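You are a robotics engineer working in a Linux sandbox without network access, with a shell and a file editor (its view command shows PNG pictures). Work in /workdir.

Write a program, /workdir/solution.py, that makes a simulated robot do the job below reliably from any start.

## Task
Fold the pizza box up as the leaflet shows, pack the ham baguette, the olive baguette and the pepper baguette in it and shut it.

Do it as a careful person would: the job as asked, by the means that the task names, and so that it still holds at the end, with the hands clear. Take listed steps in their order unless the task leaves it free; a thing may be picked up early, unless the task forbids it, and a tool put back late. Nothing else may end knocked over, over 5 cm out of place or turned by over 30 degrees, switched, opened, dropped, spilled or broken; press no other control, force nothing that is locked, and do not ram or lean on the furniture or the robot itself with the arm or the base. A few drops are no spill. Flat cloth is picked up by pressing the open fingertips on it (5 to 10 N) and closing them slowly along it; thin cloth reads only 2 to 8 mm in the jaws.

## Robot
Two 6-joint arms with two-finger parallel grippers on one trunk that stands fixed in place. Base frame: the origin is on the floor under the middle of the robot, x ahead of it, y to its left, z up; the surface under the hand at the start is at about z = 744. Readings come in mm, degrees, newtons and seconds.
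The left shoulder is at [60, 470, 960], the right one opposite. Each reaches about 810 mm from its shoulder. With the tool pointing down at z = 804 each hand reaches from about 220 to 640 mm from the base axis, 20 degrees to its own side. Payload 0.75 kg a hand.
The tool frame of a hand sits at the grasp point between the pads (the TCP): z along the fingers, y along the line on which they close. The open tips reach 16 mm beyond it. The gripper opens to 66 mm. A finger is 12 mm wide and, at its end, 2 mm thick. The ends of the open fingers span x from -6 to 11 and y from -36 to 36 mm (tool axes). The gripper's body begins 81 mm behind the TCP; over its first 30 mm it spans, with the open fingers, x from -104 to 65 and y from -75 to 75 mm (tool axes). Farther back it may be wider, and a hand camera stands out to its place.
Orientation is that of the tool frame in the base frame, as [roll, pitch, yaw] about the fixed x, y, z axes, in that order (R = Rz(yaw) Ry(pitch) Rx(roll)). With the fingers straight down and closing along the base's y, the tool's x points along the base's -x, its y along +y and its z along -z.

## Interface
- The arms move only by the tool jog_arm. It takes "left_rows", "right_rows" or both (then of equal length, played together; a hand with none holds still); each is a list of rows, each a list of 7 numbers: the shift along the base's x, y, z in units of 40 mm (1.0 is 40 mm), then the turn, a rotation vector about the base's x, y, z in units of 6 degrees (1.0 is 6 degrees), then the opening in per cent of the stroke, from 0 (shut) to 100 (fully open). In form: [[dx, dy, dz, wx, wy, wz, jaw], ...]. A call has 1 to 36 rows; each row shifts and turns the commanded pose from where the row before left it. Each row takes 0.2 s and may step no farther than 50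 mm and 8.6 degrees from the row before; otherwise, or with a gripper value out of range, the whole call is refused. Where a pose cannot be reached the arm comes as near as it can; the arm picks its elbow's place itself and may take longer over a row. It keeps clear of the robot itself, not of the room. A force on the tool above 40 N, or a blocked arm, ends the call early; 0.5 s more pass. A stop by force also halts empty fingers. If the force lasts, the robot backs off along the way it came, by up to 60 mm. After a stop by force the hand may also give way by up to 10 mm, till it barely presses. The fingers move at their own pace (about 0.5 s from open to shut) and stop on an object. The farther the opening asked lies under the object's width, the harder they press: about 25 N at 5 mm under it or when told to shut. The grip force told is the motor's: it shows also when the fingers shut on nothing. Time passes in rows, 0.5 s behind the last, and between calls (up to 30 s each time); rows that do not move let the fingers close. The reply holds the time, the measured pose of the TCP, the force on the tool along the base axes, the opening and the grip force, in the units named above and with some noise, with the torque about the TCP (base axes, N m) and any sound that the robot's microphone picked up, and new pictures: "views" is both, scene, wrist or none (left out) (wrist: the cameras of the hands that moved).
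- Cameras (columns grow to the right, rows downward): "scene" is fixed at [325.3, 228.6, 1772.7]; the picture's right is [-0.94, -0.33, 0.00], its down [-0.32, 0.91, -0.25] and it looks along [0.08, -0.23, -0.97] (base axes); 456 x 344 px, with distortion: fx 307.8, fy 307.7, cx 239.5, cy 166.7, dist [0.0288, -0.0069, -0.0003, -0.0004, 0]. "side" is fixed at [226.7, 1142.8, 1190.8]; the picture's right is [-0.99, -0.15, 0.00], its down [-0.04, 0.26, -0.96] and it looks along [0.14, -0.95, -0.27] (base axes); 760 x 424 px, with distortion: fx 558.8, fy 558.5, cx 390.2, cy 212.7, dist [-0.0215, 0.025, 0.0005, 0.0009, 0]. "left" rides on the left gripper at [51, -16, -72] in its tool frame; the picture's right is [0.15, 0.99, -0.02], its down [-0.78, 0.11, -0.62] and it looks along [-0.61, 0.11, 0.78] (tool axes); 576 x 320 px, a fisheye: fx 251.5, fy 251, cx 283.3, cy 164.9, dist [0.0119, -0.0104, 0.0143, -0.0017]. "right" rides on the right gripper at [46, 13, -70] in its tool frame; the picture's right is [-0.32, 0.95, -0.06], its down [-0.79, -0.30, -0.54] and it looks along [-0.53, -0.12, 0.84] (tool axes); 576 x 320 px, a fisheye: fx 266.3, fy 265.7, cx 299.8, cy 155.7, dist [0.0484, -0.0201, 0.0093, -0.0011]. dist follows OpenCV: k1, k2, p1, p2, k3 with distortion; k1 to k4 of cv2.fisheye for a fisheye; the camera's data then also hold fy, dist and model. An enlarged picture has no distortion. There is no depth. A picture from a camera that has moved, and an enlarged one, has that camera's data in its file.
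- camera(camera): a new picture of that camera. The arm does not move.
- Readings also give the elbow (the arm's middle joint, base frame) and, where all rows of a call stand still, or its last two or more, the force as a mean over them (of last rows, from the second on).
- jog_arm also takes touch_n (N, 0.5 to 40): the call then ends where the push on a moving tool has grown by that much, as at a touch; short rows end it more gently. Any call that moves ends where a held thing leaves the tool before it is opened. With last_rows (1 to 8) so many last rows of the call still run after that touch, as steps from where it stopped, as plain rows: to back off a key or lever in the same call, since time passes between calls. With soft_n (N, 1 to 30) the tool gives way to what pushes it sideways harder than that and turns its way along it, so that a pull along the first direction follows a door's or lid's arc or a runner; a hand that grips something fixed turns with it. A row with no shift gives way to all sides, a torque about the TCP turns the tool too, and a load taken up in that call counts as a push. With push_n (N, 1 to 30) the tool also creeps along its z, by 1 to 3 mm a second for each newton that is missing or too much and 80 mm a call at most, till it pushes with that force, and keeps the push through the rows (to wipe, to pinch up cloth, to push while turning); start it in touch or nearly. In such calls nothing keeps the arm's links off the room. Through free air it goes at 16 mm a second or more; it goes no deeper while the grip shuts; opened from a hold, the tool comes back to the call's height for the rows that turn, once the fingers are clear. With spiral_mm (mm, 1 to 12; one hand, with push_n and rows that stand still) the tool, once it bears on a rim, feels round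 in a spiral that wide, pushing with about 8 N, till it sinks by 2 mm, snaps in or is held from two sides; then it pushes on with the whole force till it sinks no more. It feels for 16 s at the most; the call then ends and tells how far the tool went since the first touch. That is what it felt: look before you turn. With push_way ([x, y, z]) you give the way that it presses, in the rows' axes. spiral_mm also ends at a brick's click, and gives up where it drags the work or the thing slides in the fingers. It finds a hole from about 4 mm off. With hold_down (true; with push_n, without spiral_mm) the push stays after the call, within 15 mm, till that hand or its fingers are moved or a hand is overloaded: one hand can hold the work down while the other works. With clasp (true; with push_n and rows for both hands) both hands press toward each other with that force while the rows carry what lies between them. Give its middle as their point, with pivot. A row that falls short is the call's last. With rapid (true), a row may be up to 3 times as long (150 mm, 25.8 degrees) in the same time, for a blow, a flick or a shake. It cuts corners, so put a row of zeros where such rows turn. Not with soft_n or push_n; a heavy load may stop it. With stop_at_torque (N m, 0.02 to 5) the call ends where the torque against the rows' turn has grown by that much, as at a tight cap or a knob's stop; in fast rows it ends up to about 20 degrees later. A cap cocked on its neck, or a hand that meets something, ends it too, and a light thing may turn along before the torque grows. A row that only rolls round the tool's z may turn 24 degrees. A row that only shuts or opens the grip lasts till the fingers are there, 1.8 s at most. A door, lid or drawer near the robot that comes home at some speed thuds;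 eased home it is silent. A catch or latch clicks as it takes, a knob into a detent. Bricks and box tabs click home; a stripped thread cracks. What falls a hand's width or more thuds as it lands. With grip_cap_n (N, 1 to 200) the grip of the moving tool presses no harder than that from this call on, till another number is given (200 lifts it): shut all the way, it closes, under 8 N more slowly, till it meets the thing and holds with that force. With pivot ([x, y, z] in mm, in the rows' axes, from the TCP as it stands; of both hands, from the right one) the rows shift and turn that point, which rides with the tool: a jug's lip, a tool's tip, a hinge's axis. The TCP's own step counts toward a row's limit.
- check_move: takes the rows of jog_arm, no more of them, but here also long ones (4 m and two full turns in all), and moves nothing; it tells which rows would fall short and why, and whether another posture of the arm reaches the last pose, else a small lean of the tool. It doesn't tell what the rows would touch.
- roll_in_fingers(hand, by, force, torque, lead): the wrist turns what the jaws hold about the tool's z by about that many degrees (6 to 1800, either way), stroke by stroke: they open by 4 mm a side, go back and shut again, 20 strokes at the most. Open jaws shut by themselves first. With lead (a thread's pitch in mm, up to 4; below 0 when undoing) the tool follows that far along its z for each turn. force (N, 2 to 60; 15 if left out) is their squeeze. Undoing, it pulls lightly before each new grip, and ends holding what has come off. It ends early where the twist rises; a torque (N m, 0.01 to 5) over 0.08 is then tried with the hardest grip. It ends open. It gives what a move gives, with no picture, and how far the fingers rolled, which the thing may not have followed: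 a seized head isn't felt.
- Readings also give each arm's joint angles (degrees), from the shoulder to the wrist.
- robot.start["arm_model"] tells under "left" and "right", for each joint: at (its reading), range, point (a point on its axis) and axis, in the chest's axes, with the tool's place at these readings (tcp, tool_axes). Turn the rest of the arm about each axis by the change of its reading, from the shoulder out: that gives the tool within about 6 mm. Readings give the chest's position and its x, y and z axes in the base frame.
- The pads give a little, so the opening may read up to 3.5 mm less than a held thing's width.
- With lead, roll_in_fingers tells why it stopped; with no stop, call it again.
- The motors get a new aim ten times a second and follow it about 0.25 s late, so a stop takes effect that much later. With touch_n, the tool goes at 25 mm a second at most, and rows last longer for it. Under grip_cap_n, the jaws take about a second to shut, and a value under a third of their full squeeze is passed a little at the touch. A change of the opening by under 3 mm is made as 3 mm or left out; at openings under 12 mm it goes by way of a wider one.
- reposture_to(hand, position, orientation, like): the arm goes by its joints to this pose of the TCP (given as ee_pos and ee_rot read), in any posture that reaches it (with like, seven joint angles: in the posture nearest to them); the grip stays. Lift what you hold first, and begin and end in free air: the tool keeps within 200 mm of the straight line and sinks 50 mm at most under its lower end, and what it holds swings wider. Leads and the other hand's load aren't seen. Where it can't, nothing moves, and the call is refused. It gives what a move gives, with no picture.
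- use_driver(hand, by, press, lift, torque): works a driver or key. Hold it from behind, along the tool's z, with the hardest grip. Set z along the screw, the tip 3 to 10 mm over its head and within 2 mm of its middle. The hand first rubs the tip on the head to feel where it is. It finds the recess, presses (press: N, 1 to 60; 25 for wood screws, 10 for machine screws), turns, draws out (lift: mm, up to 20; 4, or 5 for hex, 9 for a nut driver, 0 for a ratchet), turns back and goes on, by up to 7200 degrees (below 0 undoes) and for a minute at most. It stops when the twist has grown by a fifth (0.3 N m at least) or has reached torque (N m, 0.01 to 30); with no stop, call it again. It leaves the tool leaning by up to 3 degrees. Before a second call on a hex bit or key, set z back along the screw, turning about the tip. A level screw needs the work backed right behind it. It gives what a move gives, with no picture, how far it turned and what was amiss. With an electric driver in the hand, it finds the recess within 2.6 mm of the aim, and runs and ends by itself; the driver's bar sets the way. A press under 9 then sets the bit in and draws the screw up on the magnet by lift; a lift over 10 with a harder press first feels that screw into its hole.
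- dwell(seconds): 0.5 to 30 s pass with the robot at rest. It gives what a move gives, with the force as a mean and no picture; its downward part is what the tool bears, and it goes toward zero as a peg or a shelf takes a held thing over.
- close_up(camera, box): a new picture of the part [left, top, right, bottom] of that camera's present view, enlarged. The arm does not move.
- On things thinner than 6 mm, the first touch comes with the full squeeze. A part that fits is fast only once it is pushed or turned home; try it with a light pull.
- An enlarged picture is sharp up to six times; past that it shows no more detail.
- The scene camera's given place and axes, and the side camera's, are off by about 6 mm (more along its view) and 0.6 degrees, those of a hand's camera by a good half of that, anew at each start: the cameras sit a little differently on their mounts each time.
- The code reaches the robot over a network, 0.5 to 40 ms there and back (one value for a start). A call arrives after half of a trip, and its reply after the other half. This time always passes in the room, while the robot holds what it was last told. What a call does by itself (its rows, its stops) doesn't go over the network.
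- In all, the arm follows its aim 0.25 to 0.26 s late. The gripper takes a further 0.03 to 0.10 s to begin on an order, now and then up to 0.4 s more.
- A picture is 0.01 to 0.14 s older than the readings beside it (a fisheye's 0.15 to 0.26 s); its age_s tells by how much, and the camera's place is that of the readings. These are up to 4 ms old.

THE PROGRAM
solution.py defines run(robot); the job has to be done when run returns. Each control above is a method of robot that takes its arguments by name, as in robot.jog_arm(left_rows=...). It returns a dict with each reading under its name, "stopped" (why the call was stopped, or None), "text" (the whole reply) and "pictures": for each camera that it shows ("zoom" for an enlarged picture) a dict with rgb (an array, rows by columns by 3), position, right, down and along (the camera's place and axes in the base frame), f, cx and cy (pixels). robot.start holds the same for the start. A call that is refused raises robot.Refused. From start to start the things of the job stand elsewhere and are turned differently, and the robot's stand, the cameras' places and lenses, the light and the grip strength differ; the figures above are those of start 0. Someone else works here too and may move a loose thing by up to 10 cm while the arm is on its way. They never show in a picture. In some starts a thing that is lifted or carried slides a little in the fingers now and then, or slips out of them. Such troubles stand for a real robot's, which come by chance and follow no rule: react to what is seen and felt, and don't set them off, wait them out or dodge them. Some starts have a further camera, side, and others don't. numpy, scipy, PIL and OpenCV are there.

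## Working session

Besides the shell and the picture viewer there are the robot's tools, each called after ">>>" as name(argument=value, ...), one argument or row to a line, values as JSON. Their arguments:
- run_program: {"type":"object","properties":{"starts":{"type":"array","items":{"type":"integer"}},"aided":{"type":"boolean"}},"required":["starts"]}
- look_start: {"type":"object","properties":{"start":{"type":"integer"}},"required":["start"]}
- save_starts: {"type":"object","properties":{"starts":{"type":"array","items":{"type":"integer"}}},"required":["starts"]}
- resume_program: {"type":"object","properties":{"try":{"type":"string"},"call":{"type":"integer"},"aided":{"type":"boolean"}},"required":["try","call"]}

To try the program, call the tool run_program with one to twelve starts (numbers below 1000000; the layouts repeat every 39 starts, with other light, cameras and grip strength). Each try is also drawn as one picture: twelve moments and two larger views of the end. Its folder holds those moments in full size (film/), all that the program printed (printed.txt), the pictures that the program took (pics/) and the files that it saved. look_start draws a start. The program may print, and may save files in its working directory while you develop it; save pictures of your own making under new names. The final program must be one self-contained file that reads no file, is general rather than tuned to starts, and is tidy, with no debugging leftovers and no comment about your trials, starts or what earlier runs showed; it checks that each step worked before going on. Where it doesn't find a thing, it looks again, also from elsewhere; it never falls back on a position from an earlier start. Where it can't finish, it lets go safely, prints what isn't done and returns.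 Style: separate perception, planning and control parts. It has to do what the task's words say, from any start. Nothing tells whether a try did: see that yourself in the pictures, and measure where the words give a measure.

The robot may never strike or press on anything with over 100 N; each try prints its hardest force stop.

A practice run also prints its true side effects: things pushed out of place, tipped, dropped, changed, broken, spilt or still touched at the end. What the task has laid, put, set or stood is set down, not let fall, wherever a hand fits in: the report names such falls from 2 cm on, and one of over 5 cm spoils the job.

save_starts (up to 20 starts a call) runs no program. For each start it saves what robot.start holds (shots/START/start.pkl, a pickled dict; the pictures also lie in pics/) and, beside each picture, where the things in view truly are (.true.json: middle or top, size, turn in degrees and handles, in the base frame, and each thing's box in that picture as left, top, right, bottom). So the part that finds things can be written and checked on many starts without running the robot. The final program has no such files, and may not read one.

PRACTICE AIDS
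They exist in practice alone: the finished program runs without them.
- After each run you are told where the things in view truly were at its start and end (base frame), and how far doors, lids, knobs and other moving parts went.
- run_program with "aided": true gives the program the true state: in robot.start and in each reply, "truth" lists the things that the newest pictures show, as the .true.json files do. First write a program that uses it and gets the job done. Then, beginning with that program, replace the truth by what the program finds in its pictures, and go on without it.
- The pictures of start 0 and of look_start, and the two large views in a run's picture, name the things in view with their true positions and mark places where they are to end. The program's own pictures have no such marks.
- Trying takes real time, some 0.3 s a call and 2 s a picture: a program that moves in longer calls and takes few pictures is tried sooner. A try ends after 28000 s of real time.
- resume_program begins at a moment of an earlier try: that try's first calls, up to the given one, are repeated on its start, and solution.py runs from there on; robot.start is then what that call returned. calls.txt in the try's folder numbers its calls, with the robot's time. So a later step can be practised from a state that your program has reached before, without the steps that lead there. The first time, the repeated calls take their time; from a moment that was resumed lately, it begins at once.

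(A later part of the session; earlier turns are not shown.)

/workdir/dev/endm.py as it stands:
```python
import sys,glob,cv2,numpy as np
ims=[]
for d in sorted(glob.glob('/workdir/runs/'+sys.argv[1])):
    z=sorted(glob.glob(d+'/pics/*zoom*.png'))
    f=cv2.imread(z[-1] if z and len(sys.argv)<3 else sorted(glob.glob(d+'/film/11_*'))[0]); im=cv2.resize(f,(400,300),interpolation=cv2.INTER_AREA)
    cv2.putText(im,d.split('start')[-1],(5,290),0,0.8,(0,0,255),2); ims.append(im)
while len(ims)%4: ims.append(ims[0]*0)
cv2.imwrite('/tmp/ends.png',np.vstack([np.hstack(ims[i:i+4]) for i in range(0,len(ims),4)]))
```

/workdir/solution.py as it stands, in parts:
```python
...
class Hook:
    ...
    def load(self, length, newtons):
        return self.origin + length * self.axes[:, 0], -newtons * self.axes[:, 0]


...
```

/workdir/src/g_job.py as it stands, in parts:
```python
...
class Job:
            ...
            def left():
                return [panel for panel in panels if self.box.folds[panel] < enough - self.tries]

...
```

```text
truly, at the end (base frame, mm): pizza box middle [318.0, -13.0, 741.0], turned 178.0 degrees; ham baguette middle [317.0, 42.0, 753.0], turned -3.0 degrees; pizza box inside top [318.0, -15.0, 743.0], turned 178.0 degrees; olive baguette middle [317.0, -12.0, 753.0], turned -5.0 degrees; pepper baguette middle [316.0, -75.0, 753.0], turned 177.0 degrees; baking tray middle [294.0, 276.0, 745.0], turned 45.0 degrees; pizza box left back ear middle [379.0, -109.0, 765.0], turned to 89.5 degrees (shut 90.0, open 0.0); pizza box back wall middle [315.0, -110.0, 765.0], turned to 89.1 degrees (shut 90.0, open 0.0); pizza box wall top middle [322.0, 80.0, 790.0], turned to 81.9 degrees (shut 90.0, open 0.0); pizza box left front ear middle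 [385.0, 78.0, 765.0], turned to 89.6 degrees (shut 90.0, open 0.0); pizza box front wall middle [322.0, 84.0, 765.0], turned to 89.5 degrees (shut 90.0, open 0.0); pizza box right back ear middle [250.0, -104.0, 765.0], turned to 89.5 degrees (shut 90.0, open 0.0); pizza box inner wall middle [322.0, 77.0, 766.0], turned to 97.1 degrees (shut 90.0, open 0.0); leaflet middle [624.0, -76.0, 872.0], turned -70.0 degrees; pizza box lid flap middle [322.0, 73.0, 769.0], turned to 89.0 degrees (shut 90.0, open 0.0); pizza box right front ear middle [260.0, 83.0, 766.0], turned to 89.6 degrees (shut 90.0, open 0.0)
truly, parts that move: pizza box front wall turns from 90 (shut) to 0 (open) degrees: -0 at the start, -0 to 90.6 on the way, 89.5 at the end; pizza box wall top turns from 90 (shut) to 0 (open) degrees: -0 at the start, -0 to 98 on the way, 81.9 at the end; pizza box inner wall turns from 90 (shut) to 0 (open) degrees: 0 at the start, 0 to 109.2 on the way, 97.1 at the end; pizza box left front ear turns from 90 (shut) to 0 (open) degrees: -0 at the start, -72.8 to 140.3 on the way, 89.6 at the end; pizza box right front ear turns from 90 (shut) to 0 (open) degrees: -0 at the start, -35.4 to 141.6 on the way, 89.6 at the end; pizza box left side turns from 90 (shut) to 0 (open) degrees: 0 at the start, 0 to 159.1 on the way, 89.5 at the end; pizza box right side turns from 90 (shut) to 0 (open) degrees: 0 at the start, 0 to 148.5 on the way, 89.1 at the end; pizza box back wall turns from 90 (shut) to 0 (open) degrees: -0 at the start, -0.7 to 90.5 on the way, 89.1 at the end
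The box is folded, packed and shut.

start 294: the program ran to its end; ended at 1017 s after 595 calls; force stops 0; side effects: none; picture: runs/068_start294/film.png
truly, at the start (base frame, mm): pizza box middle [355.0, -60.0, 748.0], turned 171.0 degrees; ham baguette middle [499.0, 243.0, 760.0], turned -113.0 degrees; pizza box inside top [355.0, -62.0, 749.0], turned 171.0 degrees; olive baguette middle [333.0, 329.0, 760.0], turned 86.0 degrees; pepper baguette middle [428.0, 274.0, 760.0], turned -122.0 degrees; baking tray middle [415.0, 285.0, 751.0], turned -119.0 degrees; pizza box front wall middle [373.0, 60.0, 748.0], turned to -0.0 degrees (shut 90.0, open 0.0); pizza box right side middle [241.0, -43.0, 748.0], turned to 0.0 degrees (shut 90.0, open 0.0); pizza box left side middle [469.0, -77.0, 748.0], turned to 0.0 degrees (shut 90.0, open 0.0); pizza box back wall middle [337.0, -179.0, 748.0], turned to -0.0 degrees (shut 90.0, open 0.0); pizza box wall top middle [377.0, 87.0, 748.0], turned to -0.0 degrees (shut 90.0, open 0.0); pizza box right front ear middle [259.0, 78.0, 748.0], turned to -0.0 degrees (shut 90.0, open 0.0); pizza box left front ear middle [487.0, 44.0, 748.0], turned to -0.0 degrees (shut 90.0, open 0.0); pizza box inner wall middle [381.0, 113.0, 748.0], turned to 0.0 degrees (shut 90.0, open 0.0); pizza box right back ear middle [223.0, -162.0, 748.0], turned to 0.0 degrees (shut 90.0, open 0.0); pizza box left back ear middle [451.0, -196.0, 748.0], turned to 0.0 degrees (shut 90.0, open 0.0)
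truly, at the end (base frame, mm): pizza box middle [330.0, -6.0, 748.0], turned 172.0 degrees; ham baguette middle [336.0, 50.0, 759.0], turned 171.0 degrees; pizza box inside top [330.0, -8.0, 749.0], turned 172.0 degrees; olive baguette middle [330.0, -8.0, 759.0], turned 171.0 degrees; pepper baguette middle [324.0, -69.0, 759.0], turned 170.0 degrees; baking tray middle [415.0, 285.0, 751.0], turned -119.0 degrees; leaflet middle [659.0, -186.0, 879.0], turned -106.0 degrees; pizza box left back ear middle [381.0, -108.0, 772.0], turned to 89.5 degrees (shut 90.0, open 0.0); pizza box wall top middle [343.0, 87.0, 796.0], turned to 80.0 degrees (shut 90.0, open 0.0); pizza box back wall middle [316.0, -102.0, 772.0], turned to 89.4 degrees (shut 90.0, open 0.0); pizza box front wall middle [344.0, 90.0, 772.0], turned to 89.5 degrees (shut 90.0, open 0.0); pizza box left front ear middle [405.0, 78.0, 772.0], turned to 89.6 degrees (shut 90.0, open 0.0); pizza box inner wall middle [343.0, 83.0, 773.0], turned to 99.0 degrees (shut 90.0, open 0.0); pizza box lid flap middle [342.0, 79.0, 775.0], turned to 89.3 degrees (shut 90.0, open 0.0); pizza box right front ear middle [281.0, 95.0, 772.0], turned to 89.6 degrees (shut 90.0, open 0.0); pizza box right back ear middle [252.0, -89.0, 772.0], turned to 89.5 degrees (shut 90.0, open 0.0)
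truly, parts that move: pizza box front wall turns from 90 (shut) to 0 (open) degrees: -0 at the start, -0 to 90.8 on the way, 89.5 at the end; pizza box right side turns from 90 (shut) to 0 (open) degrees: 0 at the start, 0 to 147.1 on the way, 89.1 at the end; pizza box left side turns from 90 (shut) to 0 (open) degrees: 0 at the start, 0 to 158.1 on the way, 89.2 at the end; pizza box back wall turns from 90 (shut) to 0 (open) degrees: -0 at the start, -1.3 to 90.5 on the way, 89.4 at the end; pizza box wall top turns from 90 (shut) to 0 (open) degrees: -0 at the start, -0 to 97.5 on the way, 80 at the end; pizza box right front ear turns from 90 (shut) to 0 (open) degrees: -0 at the start, -29.4 to 131.5 on the way, 89.6 at the end; pizza box left front ear turns from 90 (shut) to 0 (open) degrees: -0 at the start, -69.2 to 146.7 on the way, 89.6 at the end; pizza box inner wall turns from 90 (shut) to 0 (open) degrees: 0 at the start, 0 to 109.4 on the way, 99 at the end
The box is folded, packed and shut.

start 295: the program ran to its end; ended at 983 s after 569 calls; force stops 0; side effects: none; picture: runs/068_start295/film.png
truly, at the start (base frame, mm): pizza box middle [351.0, -126.0, 746.0], turned 162.0 degrees; ham baguette middle [502.0, 174.0, 758.0], turned 65.0 degrees; pizza box inside top [351.0, -128.0, 747.0], turned 162.0 degrees; olive baguette middle [452.0, 204.0, 758.0], turned -116.0 degrees; pepper baguette middle [378.0, 245.0, 758.0], turned 65.0 degrees; pizza box right side middle [241.0, -91.0, 746.0], turned to 0.0 degrees (shut 90.0, open 0.0); pizza box right front ear middle [278.0, 25.0, 746.0], turned to -0.0 degrees (shut 90.0, open 0.0); pizza box right back ear middle [205.0, -206.0, 746.0], turned to 0.0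 degrees (shut 90.0, open 0.0); pizza box front wall middle [388.0, -11.0, 746.0], turned to -0.0 degrees (shut 90.0, open 0.0); pizza box back wall middle [315.0, -241.0, 746.0], turned to -0.0 degrees (shut 90.0, open 0.0); pizza box wall top middle [396.0, 15.0, 746.0], turned to -0.0 degrees (shut 90.0, open 0.0); pizza box inner wall middle [404.0, 41.0, 746.0], turned to 0.0 degrees (shut 90.0, open 0.0); baking tray middle [434.0, 210.0, 750.0], turned -119.0 degrees; pizza box left side middle [461.0, -161.0, 746.0], turned to 0.0 degrees (shut 90.0, open 0.0); pizza box left front ear middle [498.0, -45.0, 746.0], turned to -0.0 degrees (shut 90.0, open 0.0); pizza box left back ear middle [425.0, -276.0, 746.0], turned to 0.0 degrees (shut 90.0, open 0.0)
truly, at the end (base frame, mm): pizza box middle [367.0, -22.0, 746.0], turned 179.0 degrees; ham baguette middle [369.0, 34.0, 757.0], turned 0.0 degrees; pizza box inside top [367.0, -23.0, 747.0], turned 179.0 degrees; olive baguette middle [363.0, -22.0, 757.0], turned 176.0 degrees; pepper baguette middle [370.0, -84.0, 757.0], turned -1.0 degrees; leaflet middle [660.0, -300.0, 877.0], turned -97.0 degrees; baking tray middle [433.0, 211.0, 750.0], turned -119.0 degrees; pizza box left back ear middle [431.0, -116.0, 770.0], turned to 89.5 degrees (shut 90.0, open 0.0); pizza box back wall middle [366.0, -119.0, 770.0], turned to 89.1 degrees (shut 90.0, open 0.0); pizza box right back ear middle [301.0, -114.0, 770.0], turned to 89.5 degrees (shut 90.0, open 0.0); pizza box wall top middle [369.0, 72.0, 794.0], turned to 82.0 degrees (shut 90.0, open 0.0); pizza box left front ear middle [431.0, 71.0, 770.0], turned to 89.6 degrees (shut 90.0, open 0.0); pizza box front wall middle [369.0, 75.0, 770.0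], turned to 89.5 degrees (shut 90.0, open 0.0); pizza box inner wall middle [369.0, 68.0, 771.0], turned to 97.0 degrees (shut 90.0, open 0.0); pizza box lid flap middle [369.0, 64.0, 767.0], turned to 87.2 degrees (shut 90.0, open 0.0); pizza box right front ear middle [306.0, 73.0, 770.0], turned to 89.6 degrees (shut 90.0, open 0.0)
truly, parts that move: pizza box right side turns from 90 (shut) to 0 (open) degrees: 0 at the start, 0 to 146.9 on the way, 89.6 at the end; pizza box right front ear turns from 90 (shut) to 0 (open) degrees: -0 at the start, -28.5 to 128.2 on the way, 89.6 at the end; pizza box right back ear turns from 90 (shut) to 0 (open) degrees: 0 at the start, -28.4 to 150.1 on the way, 89.5 at the end; pizza box front wall turns from 90 (shut) to 0 (open) degrees: -0 at the start, -0 to 90.6 on the way, 89.5 at the end; pizza box back wall turns from 90 (shut) to 0 (open) degrees: -0 at the start, -1 to 90.5 on the way, 89.1 at the end; pizza box wall top turns from 90 (shut) to 0 (open) degrees: -0 at the start, -0 to 98.5 on the way, 82 at the end; pizza box inner wall turns from 90 (shut) to 0 (open) degrees: 0 at the start, 0 to 110.1 on the way, 97 at the end; pizza box left side turns from 90 (shut) to 0 (open) degrees: 0 at the start, 0 to 158.3 on the way, 89.4 at the end
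The box is folded, packed and shut.

start 296: the program ran to its end; ended at 1006 s after 588 calls; force stops 0; side effects: none; picture: runs/068_start296/film.png
truly, at the start (base frame, mm): pizza box middle [341.0, -163.0, 751.0], turned -169.0 degrees; ham baguette middle [246.0, 321.0, 764.0], turned 61.0 degrees; pizza box inside top [341.0, -165.0, 753.0], turned -169.0 degrees; olive baguette middle [360.0, 214.0, 764.0], turned -152.0 degrees; pepper baguette middle [308.0, 289.0, 764.0], turned -121.0 degrees; baking tray middle [315.0, 270.0, 756.0], turned 57.0 degrees; pizza box front wall middle [317.0, -44.0, 751.0], turned to -0.0 degrees (shut 90.0, open 0.0); pizza box wall top middle [312.0, -18.0, 751.0], turned to -0.0 degrees (shut 90.0, open 0.0); pizza box right front ear middle [204.0, -65.0, 751.0], turned to -0.0 degrees (shut 90.0, open 0.0); pizza box inner wall middle [307.0, 9.0, 751.0], turned to 0.0 degrees (shut 90.0, open 0.0); pizza box right side middle [227.0, -185.0, 751.0], turned to 0.0 degrees (shut 90.0, open 0.0); pizza box left front ear middle [430.0, -20.0, 751.0], turned to -0.0 degrees (shut 90.0, open 0.0); pizza box left side middle [454.0, -141.0, 751.0], turned to 0.0 degrees (shut 90.0, open 0.0); pizza box back wall middle [364.0, -281.0, 751.0], turned to -0.0 degrees (shut 90.0, open 0.0); pizza box right back ear middle [251.0, -303.0, 751.0], turned to 0.0 degrees (shut 90.0, open 0.0); pizza box left back ear middle [477.0, -259.0, 751.0], turned to 0.0 degrees (shut 90.0, open 0.0)
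truly, at the end (base frame, mm): pizza box middle [344.0, -9.0, 751.0], turned 174.0 degrees; ham baguette middle [351.0, 45.0, 763.0], turned -6.0 degrees; pizza box inside top [343.0, -10.0, 753.0], turned 174.0 degrees; olive baguette middle [342.0, -10.0, 763.0], turned 174.0 degrees; pepper baguette middle [336.0, -69.0, 763.0], turned 174.0 degrees; baking tray middle [310.0, 273.0, 756.0], turned 58.0 degrees; pizza box left back ear middle [399.0, -108.0, 776.0], turned to 89.4 degrees (shut 90.0, open 0.0); pizza box back wall middle [334.0, -106.0, 776.0], turned to 87.5 degrees (shut 90.0, open 0.0); pizza box wall top middle [353.0, 84.0, 800.0], turned to 80.4 degrees (shut 90.0, open 0.0); pizza box front wall middle [353.0, 88.0, 776.0], turned to 89.5 degrees (shut 90.0, open 0.0); pizza box left front ear middle [415.0, 78.0, 776.0], turned to 89.6 degrees (shut 90.0, open 0.0); pizza box inner wall middle [353.0, 80.0, 777.0], turned to 98.6 degrees (shut 90.0, open 0.0); pizza box lid flap middle [352.0, 76.0, 777.0], turned to 86.2 degrees (shut 90.0, open 0.0); pizza box right front ear middle [291.0, 90.0, 776.0], turned to 89.6 degrees (shut 90.0, open 0.0); pizza box right back ear middle [270.0, -95.0, 776.0], turned to 89.6 degrees (shut 90.0, open 0.0); leaflet middle [668.0, -73.0, 883.0], turned -99.0 degrees
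truly, parts that move: pizza box front wall turns from 90 (shut) to 0 (open) degrees: -0 at the start, -0 to 90.6 on the way, 89.5 at the end; pizza box wall top turns from 90 (shut) to 0 (open) degrees: -0 at the start, -0 to 98.1 on the way, 80.4 at the end; pizza box right front ear turns from 90 (shut) to 0 (open) degrees: -0 at the start, -27.9 to 135.4 on the way, 89.6 at the end; pizza box inner wall turns from 90 (shut) to 0 (open) degrees: 0 at the start, 0 to 109.7 on the way, 98.6 at the end; pizza box right side turns from 90 (shut) to 0 (open) degrees: 0 at the start, 0 to 146.5 on the way, 89.6 at the end; pizza box left front ear turns from 90 (shut) to 0 (open) degrees: -0 at the start, -70.3 to 144.7 on the way, 89.6 at the end; pizza box left side turns from 90 (shut) to 0 (open) degrees: 0 at the start, 0 to 158.4 on the way, 89.5 at the end; pizza box back wall turns from 90 (shut) to 0 (open) degrees: -0 at the start, -0.4 to 90.5 on the way, 87.5 at the end
The box is folded, packed and shut.
```

```bash
cd /workdir && md5sum solution.py && python3 dev/endm.py '068*' f; grep -v -E " (camera|close_up|dwell|check_move|jog_arm)$" runs/068_start290/calls.txt | cut -c1-160 | head; ls runs/068_start290/film | tr '\n' ' '; python3 -c "
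import json,glob
print(str(json.load(open(sorted(glob.glob('/workdir/runs/068_start290/pics/*right.json'))[5])))[:500])"
```

```text
1a3b07580ad75fcd3ec060034093a842  solution.py
00_0s.png 01_32s.png 02_82s.png 03_121s.png 04_232s.png 05_334s.png 06_505s.png 07_620s.png 08_717s.png 09_811s.png 10_959s.png 11_1079s.png {'position': [402.5, -7.4, 910.6], 'right': [0.8177, -0.2729, -0.5068], 'down': [-0.13, -0.9453, 0.2992], 'along': [-0.5607, -0.1788, -0.8085], 'f': 277.2, 'cx': 292.7, 'cy': 165.3, 'fy': 276.7, 'dist': [-0.0027, -0.02, 0.0079, -0.0009], 'model': 'fisheye', 'age_s': 0.219}
```

View /tmp/ends.png

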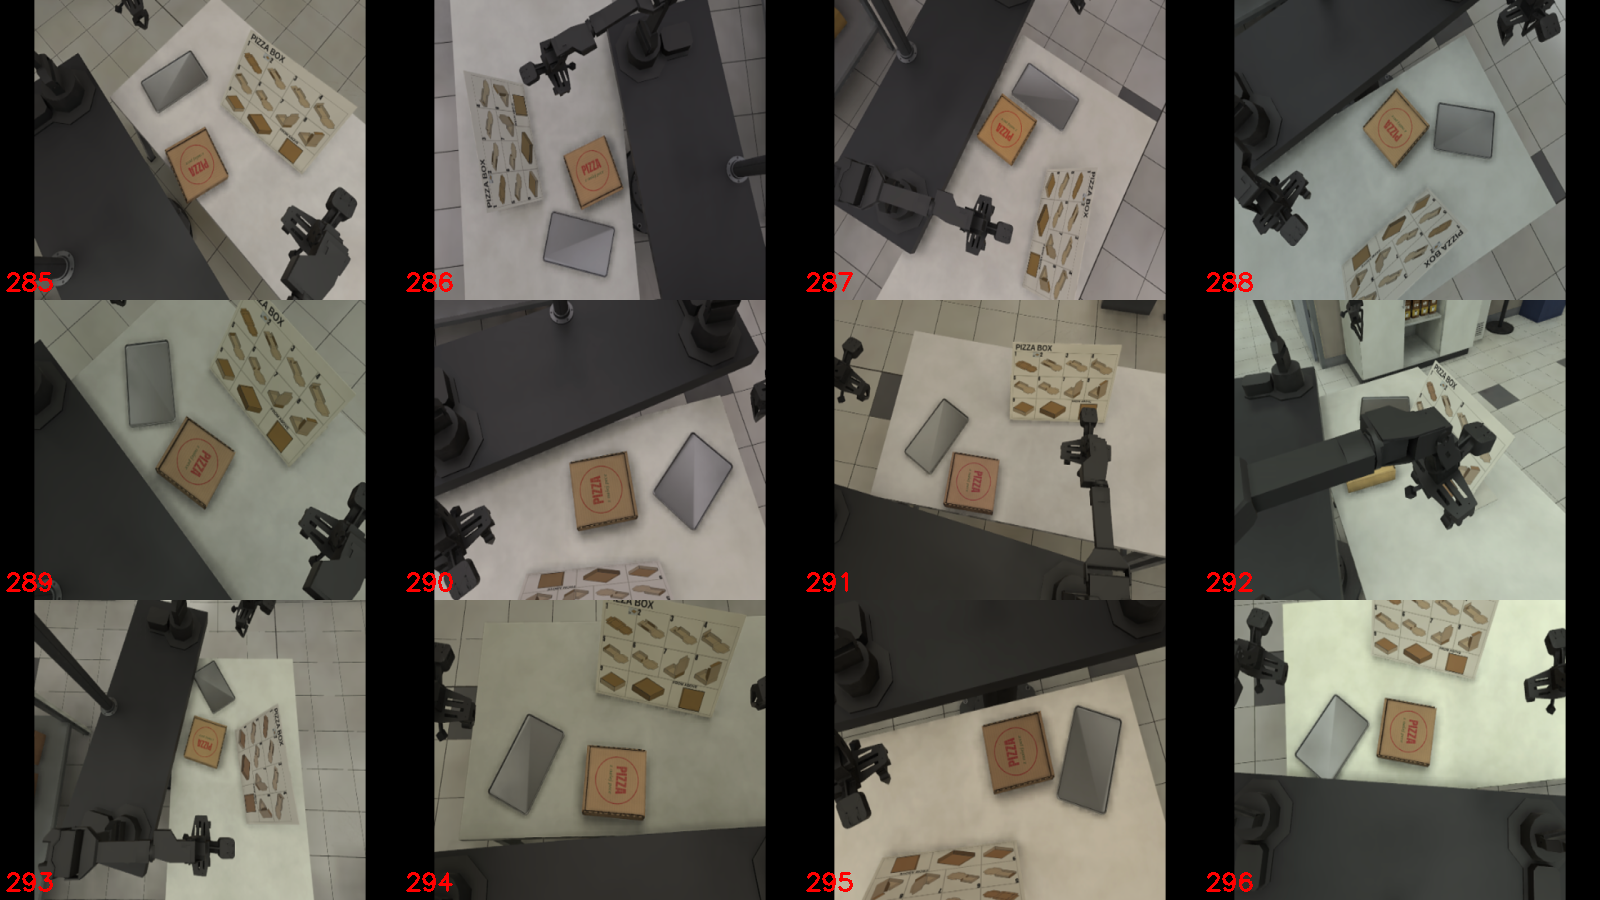

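```bash
cd /workdir && python3 - <<'E'
import glob,cv2,numpy as np
fs=[sorted(glob.glob('runs/068_start292/pics/*zoom.png'))[-1],sorted(glob.glob('runs/068_start285/pics/*zoom.png'))[-1],'runs/068_start290/film/06_505s.png','runs/068_start290/film/07_620s.png']
cv2.imwrite('/tmp/ends.png',np.hstack([cv2.resize(cv2.imread(f),(400,300),interpolation=cv2.INTER_AREA) for f in fs]))
E
```

```text
(no output)
```

View /tmp/ends.png

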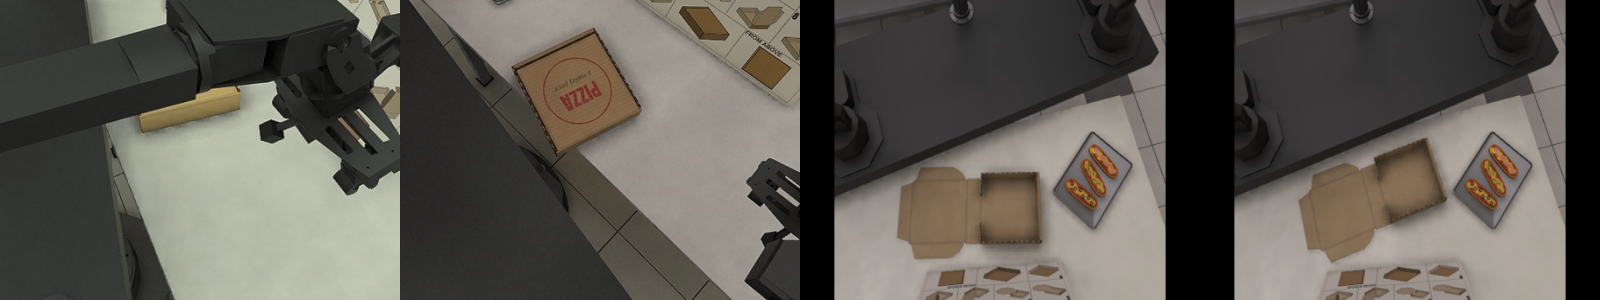

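```bash
cd /workdir && python3 - <<'E'
import glob,cv2,numpy as np
fs=sorted(glob.glob('runs/068_start292/pics/*left.png'))[-3:-1]+sorted(glob.glob('runs/068_start292/pics/*right.png'))[-3:-1]
cv2.imwrite('/tmp/ends.png',np.hstack([cv2.resize(cv2.imread(f),(400,222),interpolation=cv2.INTER_AREA) for f in fs]))
E
```

```text
(no output)
```

View /tmp/ends.png

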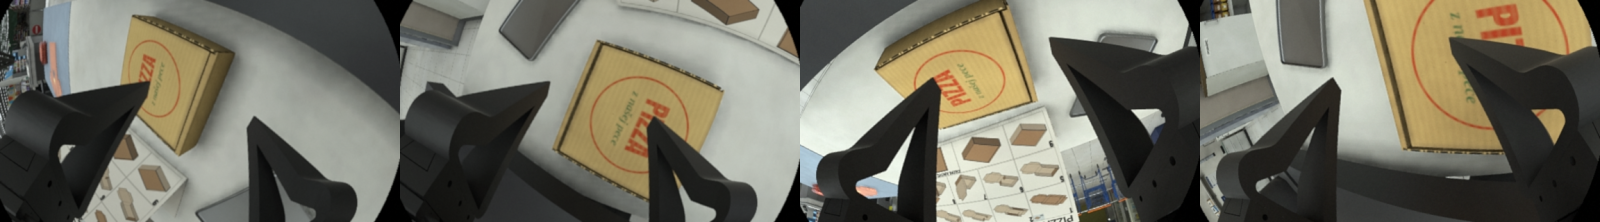

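>>> run_program(
  starts=[297,298,299,300,301,302,303,304,305,306,307,308],
)

```text
start 297: the program ran to its end; ended at 966 s after 560 calls; force stops 0; side effects: none; picture: runs/069_start297/film.png
truly, at the start (base frame, mm): pizza box middle [436.0, -135.0, 741.0], turned -158.0 degrees; ham baguette middle [485.0, 280.0, 753.0], turned 3.0 degrees; pizza box inside top [437.0, -137.0, 742.0], turned -158.0 degrees; olive baguette middle [454.0, 361.0, 753.0], turned -13.0 degrees; pepper baguette middle [486.0, 210.0, 753.0], turned -1.0 degrees; pizza box right side middle [328.0, -178.0, 741.0], turned to 0.0 degrees (shut 90.0, open 0.0); pizza box right front ear middle [283.0, -64.0, 741.0], turned to -0.0 degrees (shut 90.0, open 0.0); pizza box front wall middle [391.0, -23.0, 741.0], turned to -0.0 degrees (shut 90.0, open 0.0); pizza box wall top middle [381.0, 2.0, 741.0], turned to -0.0 degrees (shut 90.0, open 0.0); pizza box inner wall middle [371.0, 27.0, 741.0], turned to 0.0 degrees (shut 90.0, open 0.0); pizza box right back ear middle [373.0, -290.0, 741.0], turned to 0.0 degrees (shut 90.0, open 0.0); pizza box back wall middle [481.0, -248.0, 741.0], turned to -0.0 degrees (shut 90.0, open 0.0); pizza box left side middle [543.0, -93.0, 741.0], turned to 0.0 degrees (shut 90.0, open 0.0); pizza box left front ear middle [498.0, 21.0, 741.0], turned to -0.0 degrees (shut 90.0, open 0.0); baking tray middle [472.0, 296.0, 745.0], turned 5.0 degrees; pizza box left back ear middle [588.0, -204.0, 741.0], turned to 0.0 degrees (shut 90.0, open 0.0)
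truly, at the end (base frame, mm): pizza box middle [359.0, -15.0, 741.0], turned -167.0 degrees; ham baguette middle [345.0, 38.0, 752.0], turned 13.0 degrees; pizza box inside top [359.0, -16.0, 742.0], turned -167.0 degrees; olive baguette middle [359.0, -15.0, 752.0], turned 13.0 degrees; pepper baguette middle [369.0, -79.0, 752.0], turned 12.0 degrees; baking tray middle [473.0, 294.0, 745.0], turned 5.0 degrees; pizza box back wall middle [380.0, -110.0, 765.0], turned to 87.5 degrees (shut 90.0, open 0.0); pizza box right back ear middle [316.0, -120.0, 765.0], turned to 89.4 degrees (shut 90.0, open 0.0); pizza box left front ear middle [400.0, 90.0, 765.0], turned to 89.6 degrees (shut 90.0, open 0.0); pizza box left back ear middle [442.0, -92.0, 765.0], turned to 89.5 degrees (shut 90.0, open 0.0); pizza box wall top middle [339.0, 77.0, 790.0], turned to 81.2 degrees (shut 90.0, open 0.0); pizza box front wall middle [338.0, 80.0, 765.0], turned to 89.5 degrees (shut 90.0, open 0.0); pizza box inner wall middle [339.0, 73.0, 766.0], turned to 97.9 degrees (shut 90.0, open 0.0); pizza box lid flap middle [340.0, 69.0, 766.0], turned to 86.1 degrees (shut 90.0, open 0.0); pizza box right front ear middle [278.0, 63.0, 765.0], turned to 89.6 degrees (shut 90.0, open 0.0); pizza box lid middle [360.0, -21.0, 787.0], turned to 93.7 degrees (shut 90.0, open 0.0)
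truly, parts that move: pizza box right side turns from 90 (shut) to 0 (open) degrees: 0 at the start, 0 to 153.4 on the way, 89.4 at the end; pizza box right front ear turns from 90 (shut) to 0 (open) degrees: -0 at the start, -54.2 to 136.4 on the way, 89.6 at the end; pizza box front wall turns from 90 (shut) to 0 (open) degrees: -0 at the start, -0 to 90.7 on the way, 89.5 at the end; pizza box wall top turns from 90 (shut) to 0 (open) degrees: -0 at the start, -0 to 98.2 on the way, 81.2 at the end; pizza box inner wall turns from 90 (shut) to 0 (open) degrees: 0 at the start, 0 to 109.7 on the way, 97.9 at the end; pizza box right back ear turns from 90 (shut) to 0 (open) degrees: 0 at the start, -54.2 to 143.1 on the way, 89.4 at the end; pizza box back wall turns from 90 (shut) to 0 (open) degrees: -0 at the start, -0.8 to 90.5 on the way, 87.5 at the end; pizza box left side turns from 90 (shut) to 0 (open) degrees: 0 at the start, 0 to 154.5 on the way, 89.4 at the end
The box is folded, packed and shut.

start 298: the program ran to its end; ended at 959 s after 564 calls; force stops 0; side effects: none; picture: runs/069_start298/film.png
truly, at the start (base frame, mm): pizza box middle [281.0, -31.0, 748.0], turned 175.0 degrees; ham baguette middle [366.0, 316.0, 761.0], turned 83.0 degrees; pizza box inside top [281.0, -32.0, 750.0], turned 175.0 degrees; olive baguette middle [501.0, 373.0, 761.0], turned 68.0 degrees; pepper baguette middle [429.0, 343.0, 761.0], turned 96.0 degrees; baking tray middle [429.0, 343.0, 752.0], turned -80.0 degrees; pizza box front wall middle [293.0, 90.0, 748.0], turned to -0.0 degrees (shut 90.0, open 0.0); pizza box wall top middle [295.0, 117.0, 748.0], turned to -0.0 degrees (shut 90.0, open 0.0); pizza box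 left side middle [397.0, -42.0, 748.0], turned to 0.0 degrees (shut 90.0, open 0.0); pizza box right side middle [166.0, -20.0, 748.0], turned to 0.0 degrees (shut 90.0, open 0.0); pizza box inner wall middle [298.0, 144.0, 748.0], turned to 0.0 degrees (shut 90.0, open 0.0); pizza box left front ear middle [408.0, 80.0, 748.0], turned to -0.0 degrees (shut 90.0, open 0.0); pizza box right front ear middle [178.0, 102.0, 748.0], turned to -0.0 degrees (shut 90.0, open 0.0); pizza box back wall middle [270.0, -151.0, 748.0], turned to -0.0 degrees (shut 90.0, open 0.0); pizza box left back ear middle [385.0, -161.0, 748.0], turned to 0.0 degrees (shut 90.0, open 0.0); pizza box right back ear middle [155.0, -139.0, 748.0], turned to 0.0 degrees (shut 90.0, open 0.0)
truly, at the end (base frame, mm): pizza box middle [330.0, 4.0, 748.0], turned 176.0 degrees; ham baguette middle [331.0, 60.0, 760.0], turned -6.0 degrees; pizza box inside top [330.0, 3.0, 750.0], turned 176.0 degrees; olive baguette middle [331.0, 1.0, 760.0], turned -4.0 degrees; pepper baguette middle [326.0, -59.0, 760.0], turned 175.0 degrees; baking tray middle [429.0, 343.0, 752.0], turned -80.0 degrees; pizza box wall top middle [337.0, 98.0, 797.0], turned to 80.1 degrees (shut 90.0, open 0.0); pizza box left front ear middle [399.0, 93.0, 773.0], turned to 89.6 degrees (shut 90.0, open 0.0); pizza box front wall middle [337.0, 101.0, 772.0], turned to 89.5 degrees (shut 90.0, open 0.0); leaflet middle [610.0, -117.0, 879.0], turned -83.0 degrees; pizza box inner wall middle [337.0, 94.0, 774.0], turned to 98.9 degrees (shut 90.0, open 0.0); pizza box lid flap middle [336.0, 90.0, 775.0], turned to 89.3 degrees (shut 90.0, open 0.0); pizza box left back ear middle [388.0, -94.0, 772.0], turned to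 89.5 degrees (shut 90.0, open 0.0); pizza box right front ear middle [274.0, 102.0, 773.0], turned to 89.6 degrees (shut 90.0, open 0.0); pizza box back wall middle [323.0, -92.0, 772.0], turned to 89.6 degrees (shut 90.0, open 0.0)
truly, parts that move: pizza box front wall turns from 90 (shut) to 0 (open) degrees: -0 at the start, -0 to 90.6 on the way, 89.5 at the end; pizza box wall top turns from 90 (shut) to 0 (open) degrees: -0 at the start, -0 to 97.6 on the way, 80.1 at the end; pizza box left side turns from 90 (shut) to 0 (open) degrees: 0 at the start, 0 to 159.2 on the way, 89.2 at the end; pizza box right side turns from 90 (shut) to 0 (open) degrees: 0 at the start, 0 to 157.8 on the way, 89.2 at the end; pizza box inner wall turns from 90 (shut) to 0 (open) degrees: 0 at the start, 0 to 109.3 on the way, 98.9 at the end; pizza box left front ear turns from 90 (shut) to 0 (open) degrees: -0 at the start, -73.3 to 142.6 on the way, 89.6 at the end; pizza box right front ear turns from 90 (shut) to 0 (open) degrees: -0 at the start, -68.6 to 140.2 on the way, 89.6 at the end; pizza box back wall turns from 90 (shut) to 0 (open) degrees: -0 at the start, -0.8 to 90.5 on the way, 89.6 at the end
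Trouble in packing the ham baguette: it is not where it was
The box is folded, packed and shut.

start 299: the program ran to its end; ended at 1005 s after 586 calls; force stops 0; side effects: none; picture: runs/069_start299/film.png
truly, at the start (base frame, mm): pizza box middle [317.0, -203.0, 747.0], turned 169.0 degrees; ham baguette middle [319.0, 189.0, 759.0], turned 2.0 degrees; pizza box inside top [316.0, -205.0, 748.0], turned 169.0 degrees; olive baguette middle [353.0, 249.0, 759.0], turned -175.0 degrees; pepper baguette middle [305.0, 92.0, 759.0], turned 7.0 degrees; pizza box front wall middle [340.0, -84.0, 747.0], turned to -0.0 degrees (shut 90.0, open 0.0); pizza box wall top middle [346.0, -58.0, 747.0], turned to -0.0 degrees (shut 90.0, open 0.0); pizza box inner wall middle [351.0, -31.0, 747.0], turned to 0.0 degrees (shut 90.0, open 0.0); baking tray middle [322.0, 174.0, 751.0], turned 165.0 degrees; pizza box left front ear middle [454.0, -106.0, 747.0], turned to -0.0 degrees (shut 90.0, open 0.0); pizza box right front ear middle [228.0, -60.0, 747.0], turned to -0.0 degrees (shut 90.0, open 0.0); pizza box left side middle [430.0, -226.0, 747.0], turned to 0.0 degrees (shut 90.0, open 0.0); pizza box right side middle [203.0, -180.0, 747.0], turned to 0.0 degrees (shut 90.0, open 0.0); leaflet middle [627.0, -153.0, 878.0], turned -92.0 degrees; pizza box back wall middle [293.0, -321.0, 747.0], turned to -0.0 degrees (shut 90.0, open 0.0); pizza box left back ear middle [406.0, -344.0, 747.0], turned to 0.0 degrees (shut 90.0, open 0.0)
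truly, at the end (base frame, mm): pizza box middle [318.0, -91.0, 747.0], turned 171.0 degrees; ham baguette middle [324.0, -35.0, 758.0], turned -12.0 degrees; pizza box inside top [318.0, -93.0, 748.0], turned 171.0 degrees; olive baguette middle [313.0, -96.0, 758.0], turned 170.0 degrees; pepper baguette middle [307.0, -153.0, 758.0], turned -10.0 degrees; pizza box left back ear middle [366.0, -194.0, 771.0], turned to 89.4 degrees (shut 90.0, open 0.0); pizza box back wall middle [302.0, -187.0, 771.0], turned to 88.0 degrees (shut 90.0, open 0.0); baking tray middle [323.0, 175.0, 751.0], turned 165.0 degrees; leaflet middle [627.0, -153.0, 878.0], turned -92.0 degrees; pizza box left lid wing middle [401.0, -108.0, 774.0], turned to 96.5 degrees (shut 90.0, open 0.0); pizza box right back ear middle [239.0, -172.0, 771.0], turned to 90.3 degrees (shut 90.0, open 0.0); pizza box left side middle [408.0, -106.0, 771.0], turned to 89.4 degrees (shut 90.0, open 0.0); pizza box lid middle [317.0, -97.0, 793.0], turned to 93.3 degrees (shut 90.0, open 0.0); pizza box right lid wing middle [233.0, -81.0, 774.0], turned to 94.1 degrees (shut 90.0, open 0.0); pizza box right side middle [227.0, -76.0, 771.0], turned to 89.4 degrees (shut 90.0, open 0.0)
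truly, parts that move: pizza box front wall turns from 90 (shut) to 0 (open) degrees: -0 at the start, -0 to 91.6 on the way, 89.5 at the end; pizza box wall top turns from 90 (shut) to 0 (open) degrees: -0 at the start, -0 to 97.8 on the way, 80.8 at the end; pizza box inner wall turns from 90 (shut) to 0 (open) degrees: 0 at the start, 0 to 108.9 on the way, 98.2 at the end; pizza box left front ear turns from 90 (shut) to 0 (open) degrees: -0 at the start, -72.1 to 140 on the way, 89.6 at the end; pizza box right front ear turns from 90 (shut) to 0 (open) degrees: -0 at the start, -17.6 to 136.3 on the way, 89.6 at the end; pizza box left side turns from 90 (shut) to 0 (open) degrees: 0 at the start, 0 to 158.9 on the way, 89.4 at the end; pizza box right side turns from 90 (shut) to 0 (open) degrees: 0 at the start, 0 to 142.4 on the way, 89.4 at the end; pizza box back wall turns from 90 (shut) to 0 (open) degrees: -0 at the start, -1 to 90.5 on the way, 88 at the end
The box is folded, packed and shut.

start 300: the program ran to its end; ended at 995 s after 605 calls; force stops 0; side effects: none; picture: runs/069_start300/film.png
truly, at the start (base frame, mm): pizza box middle [438.0, -118.0, 739.0], turned 178.0 degrees; ham baguette middle [314.0, 161.0, 751.0], turned -74.0 degrees; pizza box inside top [438.0, -120.0, 741.0], turned 178.0 degrees; olive baguette middle [459.0, 195.0, 751.0], turned -88.0 degrees; pepper baguette middle [380.0, 178.0, 751.0], turned 88.0 degrees; baking tray middle [380.0, 178.0, 743.0], turned 108.0 degrees; pizza box right side middle [322.0, -113.0, 739.0], turned to 0.0 degrees (shut 90.0, open 0.0); pizza box right back ear middle [317.0, -233.0, 739.0], turned to 0.0 degrees (shut 90.0, open 0.0); pizza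 box right front ear middle [327.0, 9.0, 739.0], turned to -0.0 degrees (shut 90.0, open 0.0); pizza box inner wall middle [445.0, 57.0, 739.0], turned to 0.0 degrees (shut 90.0, open 0.0); pizza box back wall middle [433.0, -239.0, 739.0], turned to -0.0 degrees (shut 90.0, open 0.0); pizza box front wall middle [443.0, 3.0, 739.0], turned to -0.0 degrees (shut 90.0, open 0.0); pizza box wall top middle [444.0, 30.0, 739.0], turned to -0.0 degrees (shut 90.0, open 0.0); pizza box left side middle [553.0, -123.0, 739.0], turned to 0.0 degrees (shut 90.0, open 0.0); pizza box right lid wing middle [322.0, -353.0, 739.0], turned to 0.0 degrees (shut 90.0, open 0.0); pizza box left back ear middle [548.0, -243.0, 739.0], turned to 0.0 degrees (shut 90.0, open 0.0)
truly, at the end (base frame, mm): pizza box middle [334.0, -53.0, 739.0], turned -178.0 degrees; ham baguette middle [327.0, 2.0, 750.0], turned 2.0 degrees; pizza box inside top [334.0, -55.0, 741.0], turned -178.0 degrees; olive baguette middle [330.0, -51.0, 750.0], turned -179.0 degrees; pepper baguette middle [340.0, -120.0, 750.0], turned -179.0 degrees; baking tray middle [381.0, 178.0, 743.0], turned 108.0 degrees; pizza box left back ear middle [402.0, -144.0, 764.0], turned to 89.6 degrees (shut 90.0, open 0.0); pizza box back wall middle [338.0, -150.0, 764.0], turned to 89.8 degrees (shut 90.0, open 0.0); pizza box right back ear middle [273.0, -149.0, 764.0], turned to 89.6 degrees (shut 90.0, open 0.0); leaflet middle [698.0, -147.0, 871.0], turned -83.0 degrees; pizza box lid middle [334.0, -58.0, 786.0], turned to 90.9 degrees (shut 90.0, open 0.0); pizza box left lid wing middle [419.0, -52.0, 768.0], turned to 96.0 degrees (shut 90.0, open 0.0); pizza box left side middle [426.0, -49.0, 764.0],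 turned to 89.4 degrees (shut 90.0, open 0.0); pizza box wall top middle [330.0, 40.0, 788.0], turned to 82.0 degrees (shut 90.0, open 0.0); pizza box left front ear middle [393.0, 43.0, 764.0], turned to 89.6 degrees (shut 90.0, open 0.0)
truly, parts that move: pizza box right side turns from 90 (shut) to 0 (open) degrees: 0 at the start, 0 to 147 on the way, 89.2 at the end; pizza box right back ear turns from 90 (shut) to 0 (open) degrees: 0 at the start, -28.2 to 147.4 on the way, 89.6 at the end; pizza box right front ear turns from 90 (shut) to 0 (open) degrees: -0 at the start, -28.2 to 134 on the way, 89.6 at the end; pizza box inner wall turns from 90 (shut) to 0 (open) degrees: 0 at the start, 0 to 108.6 on the way, 97.1 at the end; pizza box back wall turns from 90 (shut) to 0 (open) degrees: -0 at the start, -0.5 to 90.5 on the way, 89.8 at the end; pizza box front wall turns from 90 (shut) to 0 (open) degrees: -0 at the start, -0 to 90.9 on the way, 89.5 at the end; pizza box wall top turns from 90 (shut) to 0 (open) degrees: -0 at the start, -0.1 to 98.6 on the way, 82 at the end; pizza box left side turns from 90 (shut) to 0 (open) degrees: 0 at the start, 0 to 158.7 on the way, 89.4 at the end
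The box is folded, packed and shut.

start 301: the program ran to its end; ended at 1021 s after 601 calls; force stops 0; side effects: none; picture: runs/069_start301/film.png
truly, at the start (base frame, mm): pizza box middle [365.0, -66.0, 735.0], turned -148.0 degrees; ham baguette middle [434.0, 386.0, 748.0], turned 149.0 degrees; pizza box inside top [366.0, -67.0, 736.0], turned -148.0 degrees; olive baguette middle [388.0, 319.0, 748.0], turned 135.0 degrees; pepper baguette middle [352.0, 235.0, 748.0], turned -19.0 degrees; baking tray middle [389.0, 308.0, 739.0], turned 145.0 degrees; pizza box front wall middle [301.0, 37.0, 735.0], turned to -0.0 degrees (shut 90.0, open 0.0); pizza box right side middle [267.0, -127.0, 735.0], turned to 0.0 degrees (shut 90.0, open 0.0); pizza box left side middle [463.0, -5.0, 735.0], turned to 0.0 degrees (shut 90.0, open 0.0); pizza box wall top middle [287.0, 60.0, 735.0], turned to -0.0 degrees (shut 90.0, open 0.0); pizza box back wall middle [429.0, -168.0, 735.0], turned to -0.0 degrees (shut 90.0, open 0.0); pizza box right front ear middle [202.0, -23.0, 735.0], turned to -0.0 degrees (shut 90.0, open 0.0); pizza box left front ear middle [398.0, 99.0, 735.0], turned to -0.0 degrees (shut 90.0, open 0.0); pizza box inner wall middle [272.0, 83.0, 735.0], turned to 0.0 degrees (shut 90.0, open 0.0); pizza box right back ear middle [330.0, -229.0, 735.0], turned to 0.0 degrees (shut 90.0, open 0.0); pizza box left back ear middle [526.0, -107.0, 735.0], turned to 0.0 degrees (shut 90.0, open 0.0)
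truly, at the end (base frame, mm): pizza box middle [371.0, -2.0, 735.0], turned -175.0 degrees; ham baguette middle [370.0, 50.0, 747.0], turned -176.0 degrees; pizza box inside top [371.0, -4.0, 736.0], turned -175.0 degrees; olive baguette middle [368.0, -2.0, 747.0], turned -175.0 degrees; pepper baguette middle [375.0, -67.0, 747.0], turned 4.0 degrees; baking tray middle [390.0, 304.0, 739.0], turned 145.0 degrees; pizza box wall top middle [363.0, 91.0, 784.0], turned to 80.9 degrees (shut 90.0, open 0.0); pizza box back wall middle [379.0, -100.0, 759.0], turned to 87.4 degrees (shut 90.0, open 0.0); pizza box left front ear middle [426.0, 96.0, 759.0], turned to 89.6 degrees (shut 90.0, open 0.0); pizza box left back ear middle [443.0, -90.0, 759.0], turned to 89.4 degrees (shut 90.0, open 0.0); pizza box front wall middle [363.0, 94.0, 759.0], turned to 89.5 degrees (shut 90.0, open 0.0); pizza box right back ear middle [314.0, -101.0, 759.0], turned to 89.4 degrees (shut 90.0, open 0.0); pizza box inner wall middle [364.0, 87.0, 760.0], turned to 98.1 degrees (shut 90.0, open 0.0); pizza box lid flap middle [364.0, 83.0, 762.0], turned to 86.5 degrees (shut 90.0, open 0.0); pizza box right front ear middle [301.0, 86.0, 759.0], turned to 89.6 degrees (shut 90.0, open 0.0)
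truly, parts that move: pizza box front wall turns from 90 (shut) to 0 (open) degrees: -0 at the start, -0 to 90.7 on the way, 89.5 at the end; pizza box right side turns from 90 (shut) to 0 (open) degrees: 0 at the start, 0 to 148 on the way, 89.3 at the end; pizza box left side turns from 90 (shut) to 0 (open) degrees: 0 at the start, 0 to 146.7 on the way, 89.3 at the end; pizza box wall top turns from 90 (shut) to 0 (open) degrees: -0 at the start, -0 to 97.7 on the way, 80.9 at the end; pizza box back wall turns from 90 (shut) to 0 (open) degrees: -0 at the start, -0.7 to 90.5 on the way, 87.4 at the end; pizza box right front ear turns from 90 (shut) to 0 (open) degrees: -0 at the start, -33.1 to 137.3 on the way, 89.6 at the end; pizza box left front ear turns from 90 (shut) to 0 (open) degrees: -0 at the start, -27.9 to 141.6 on the way, 89.6 at the end; pizza box inner wall turns from 90 (shut) to 0 (open) degrees: 0 at the start, 0 to 109.3 on the way, 98.1 at the end
The box is folded, packed and shut.

start 302: the program ran to its end; ended at 1002 s after 583 calls; force stops 0; side effects: none; picture: runs/069_start302/film.png
truly, at the start (base frame, mm): pizza box middle [351.0, -195.0, 745.0], turned -180.0 degrees; ham baguette middle [412.0, 135.0, 758.0], turned 87.0 degrees; pizza box inside top [351.0, -197.0, 747.0], turned -180.0 degrees; olive baguette middle [495.0, 189.0, 758.0], turned 126.0 degrees; pepper baguette middle [345.0, 152.0, 758.0], turned 102.0 degrees; baking tray middle [423.0, 154.0, 750.0], turned -77.0 degrees; pizza box inner wall middle [350.0, -20.0, 745.0], turned to 0.0 degrees (shut 90.0, open 0.0); pizza box front wall middle [350.0, -74.0, 745.0], turned to -0.0 degrees (shut 90.0, open 0.0); pizza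 box wall top middle [350.0, -47.0, 745.0], turned to -0.0 degrees (shut 90.0, open 0.0); pizza box right side middle [236.0, -196.0, 745.0], turned to 0.0 degrees (shut 90.0, open 0.0); pizza box right front ear middle [235.0, -74.0, 745.0], turned to -0.0 degrees (shut 90.0, open 0.0); pizza box left side middle [467.0, -194.0, 745.0], turned to 0.0 degrees (shut 90.0, open 0.0); pizza box left front ear middle [466.0, -72.0, 745.0], turned to -0.0 degrees (shut 90.0, open 0.0); pizza box back wall middle [352.0, -316.0, 745.0], turned to -0.0 degrees (shut 90.0, open 0.0); pizza box right back ear middle [237.0, -316.0, 745.0], turned to 0.0 degrees (shut 90.0, open 0.0); pizza box left back ear middle [468.0, -314.0, 745.0], turned to 0.0 degrees (shut 90.0, open 0.0)
truly, at the end (base frame, mm): pizza box middle [325.0, -93.0, 745.0], turned 177.0 degrees; ham baguette middle [335.0, -33.0, 757.0], turned -6.0 degrees; pizza box inside top [325.0, -95.0, 747.0], turned 177.0 degrees; olive baguette middle [331.0, -83.0, 757.0], turned 171.0 degrees; pepper baguette middle [324.0, -159.0, 757.0], turned 173.0 degrees; leaflet middle [647.0, -277.0, 877.0], turned -92.0 degrees; pizza box left back ear middle [384.0, -190.0, 770.0], turned to 89.5 degrees (shut 90.0, open 0.0); pizza box back wall middle [320.0, -190.0, 770.0], turned to 88.1 degrees (shut 90.0, open 0.0); pizza box right back ear middle [255.0, -180.0, 770.0], turned to 94.6 degrees (shut 90.0, open 0.0); baking tray middle [423.0, 153.0, 750.0], turned -77.0 degrees; pizza box left lid wing middle [410.0, -101.0, 772.0], turned to 94.0 degrees (shut 90.0, open 0.0); pizza box lid middle [325.0, -99.0, 791.0], turned to 93.4 degrees (shut 90.0, open 0.0); pizza box left side middle [416.0, -98.0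, 770.0], turned to 89.6 degrees (shut 90.0, open 0.0); pizza box right lid wing middle [239.0, -92.0, 772.0], turned to 93.2 degrees (shut 90.0, open 0.0); pizza box right side middle [233.0, -88.0, 770.0], turned to 89.6 degrees (shut 90.0, open 0.0)
truly, parts that move: pizza box inner wall turns from 90 (shut) to 0 (open) degrees: 0 at the start, 0 to 109.2 on the way, 98 at the end; pizza box front wall turns from 90 (shut) to 0 (open) degrees: -0 at the start, -0 to 90.9 on the way, 89.5 at the end; pizza box wall top turns from 90 (shut) to 0 (open) degrees: -0 at the start, -0 to 98.6 on the way, 81 at the end; pizza box right side turns from 90 (shut) to 0 (open) degrees: 0 at the start, 0 to 148.2 on the way, 89.6 at the end; pizza box right front ear turns from 90 (shut) to 0 (open) degrees: -0 at the start, -27.8 to 133.1 on the way, 89.6 at the end; pizza box left side turns from 90 (shut) to 0 (open) degrees: 0 at the start, 0 to 149.5 on the way, 89.6 at the end; pizza box left front ear turns from 90 (shut) to 0 (open) degrees: -0 at the start, -38.6 to 137.3 on the way, 89.6 at the end; pizza box back wall turns from 90 (shut) to 0 (open) degrees: -0 at the start, -0.7 to 90.5 on the way, 88.1 at the end
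The box is folded, packed and shut.

start 303: the program ran to its end; ended at 1001 s after 584 calls; force stops 0; side effects: none; picture: runs/069_start303/film.png
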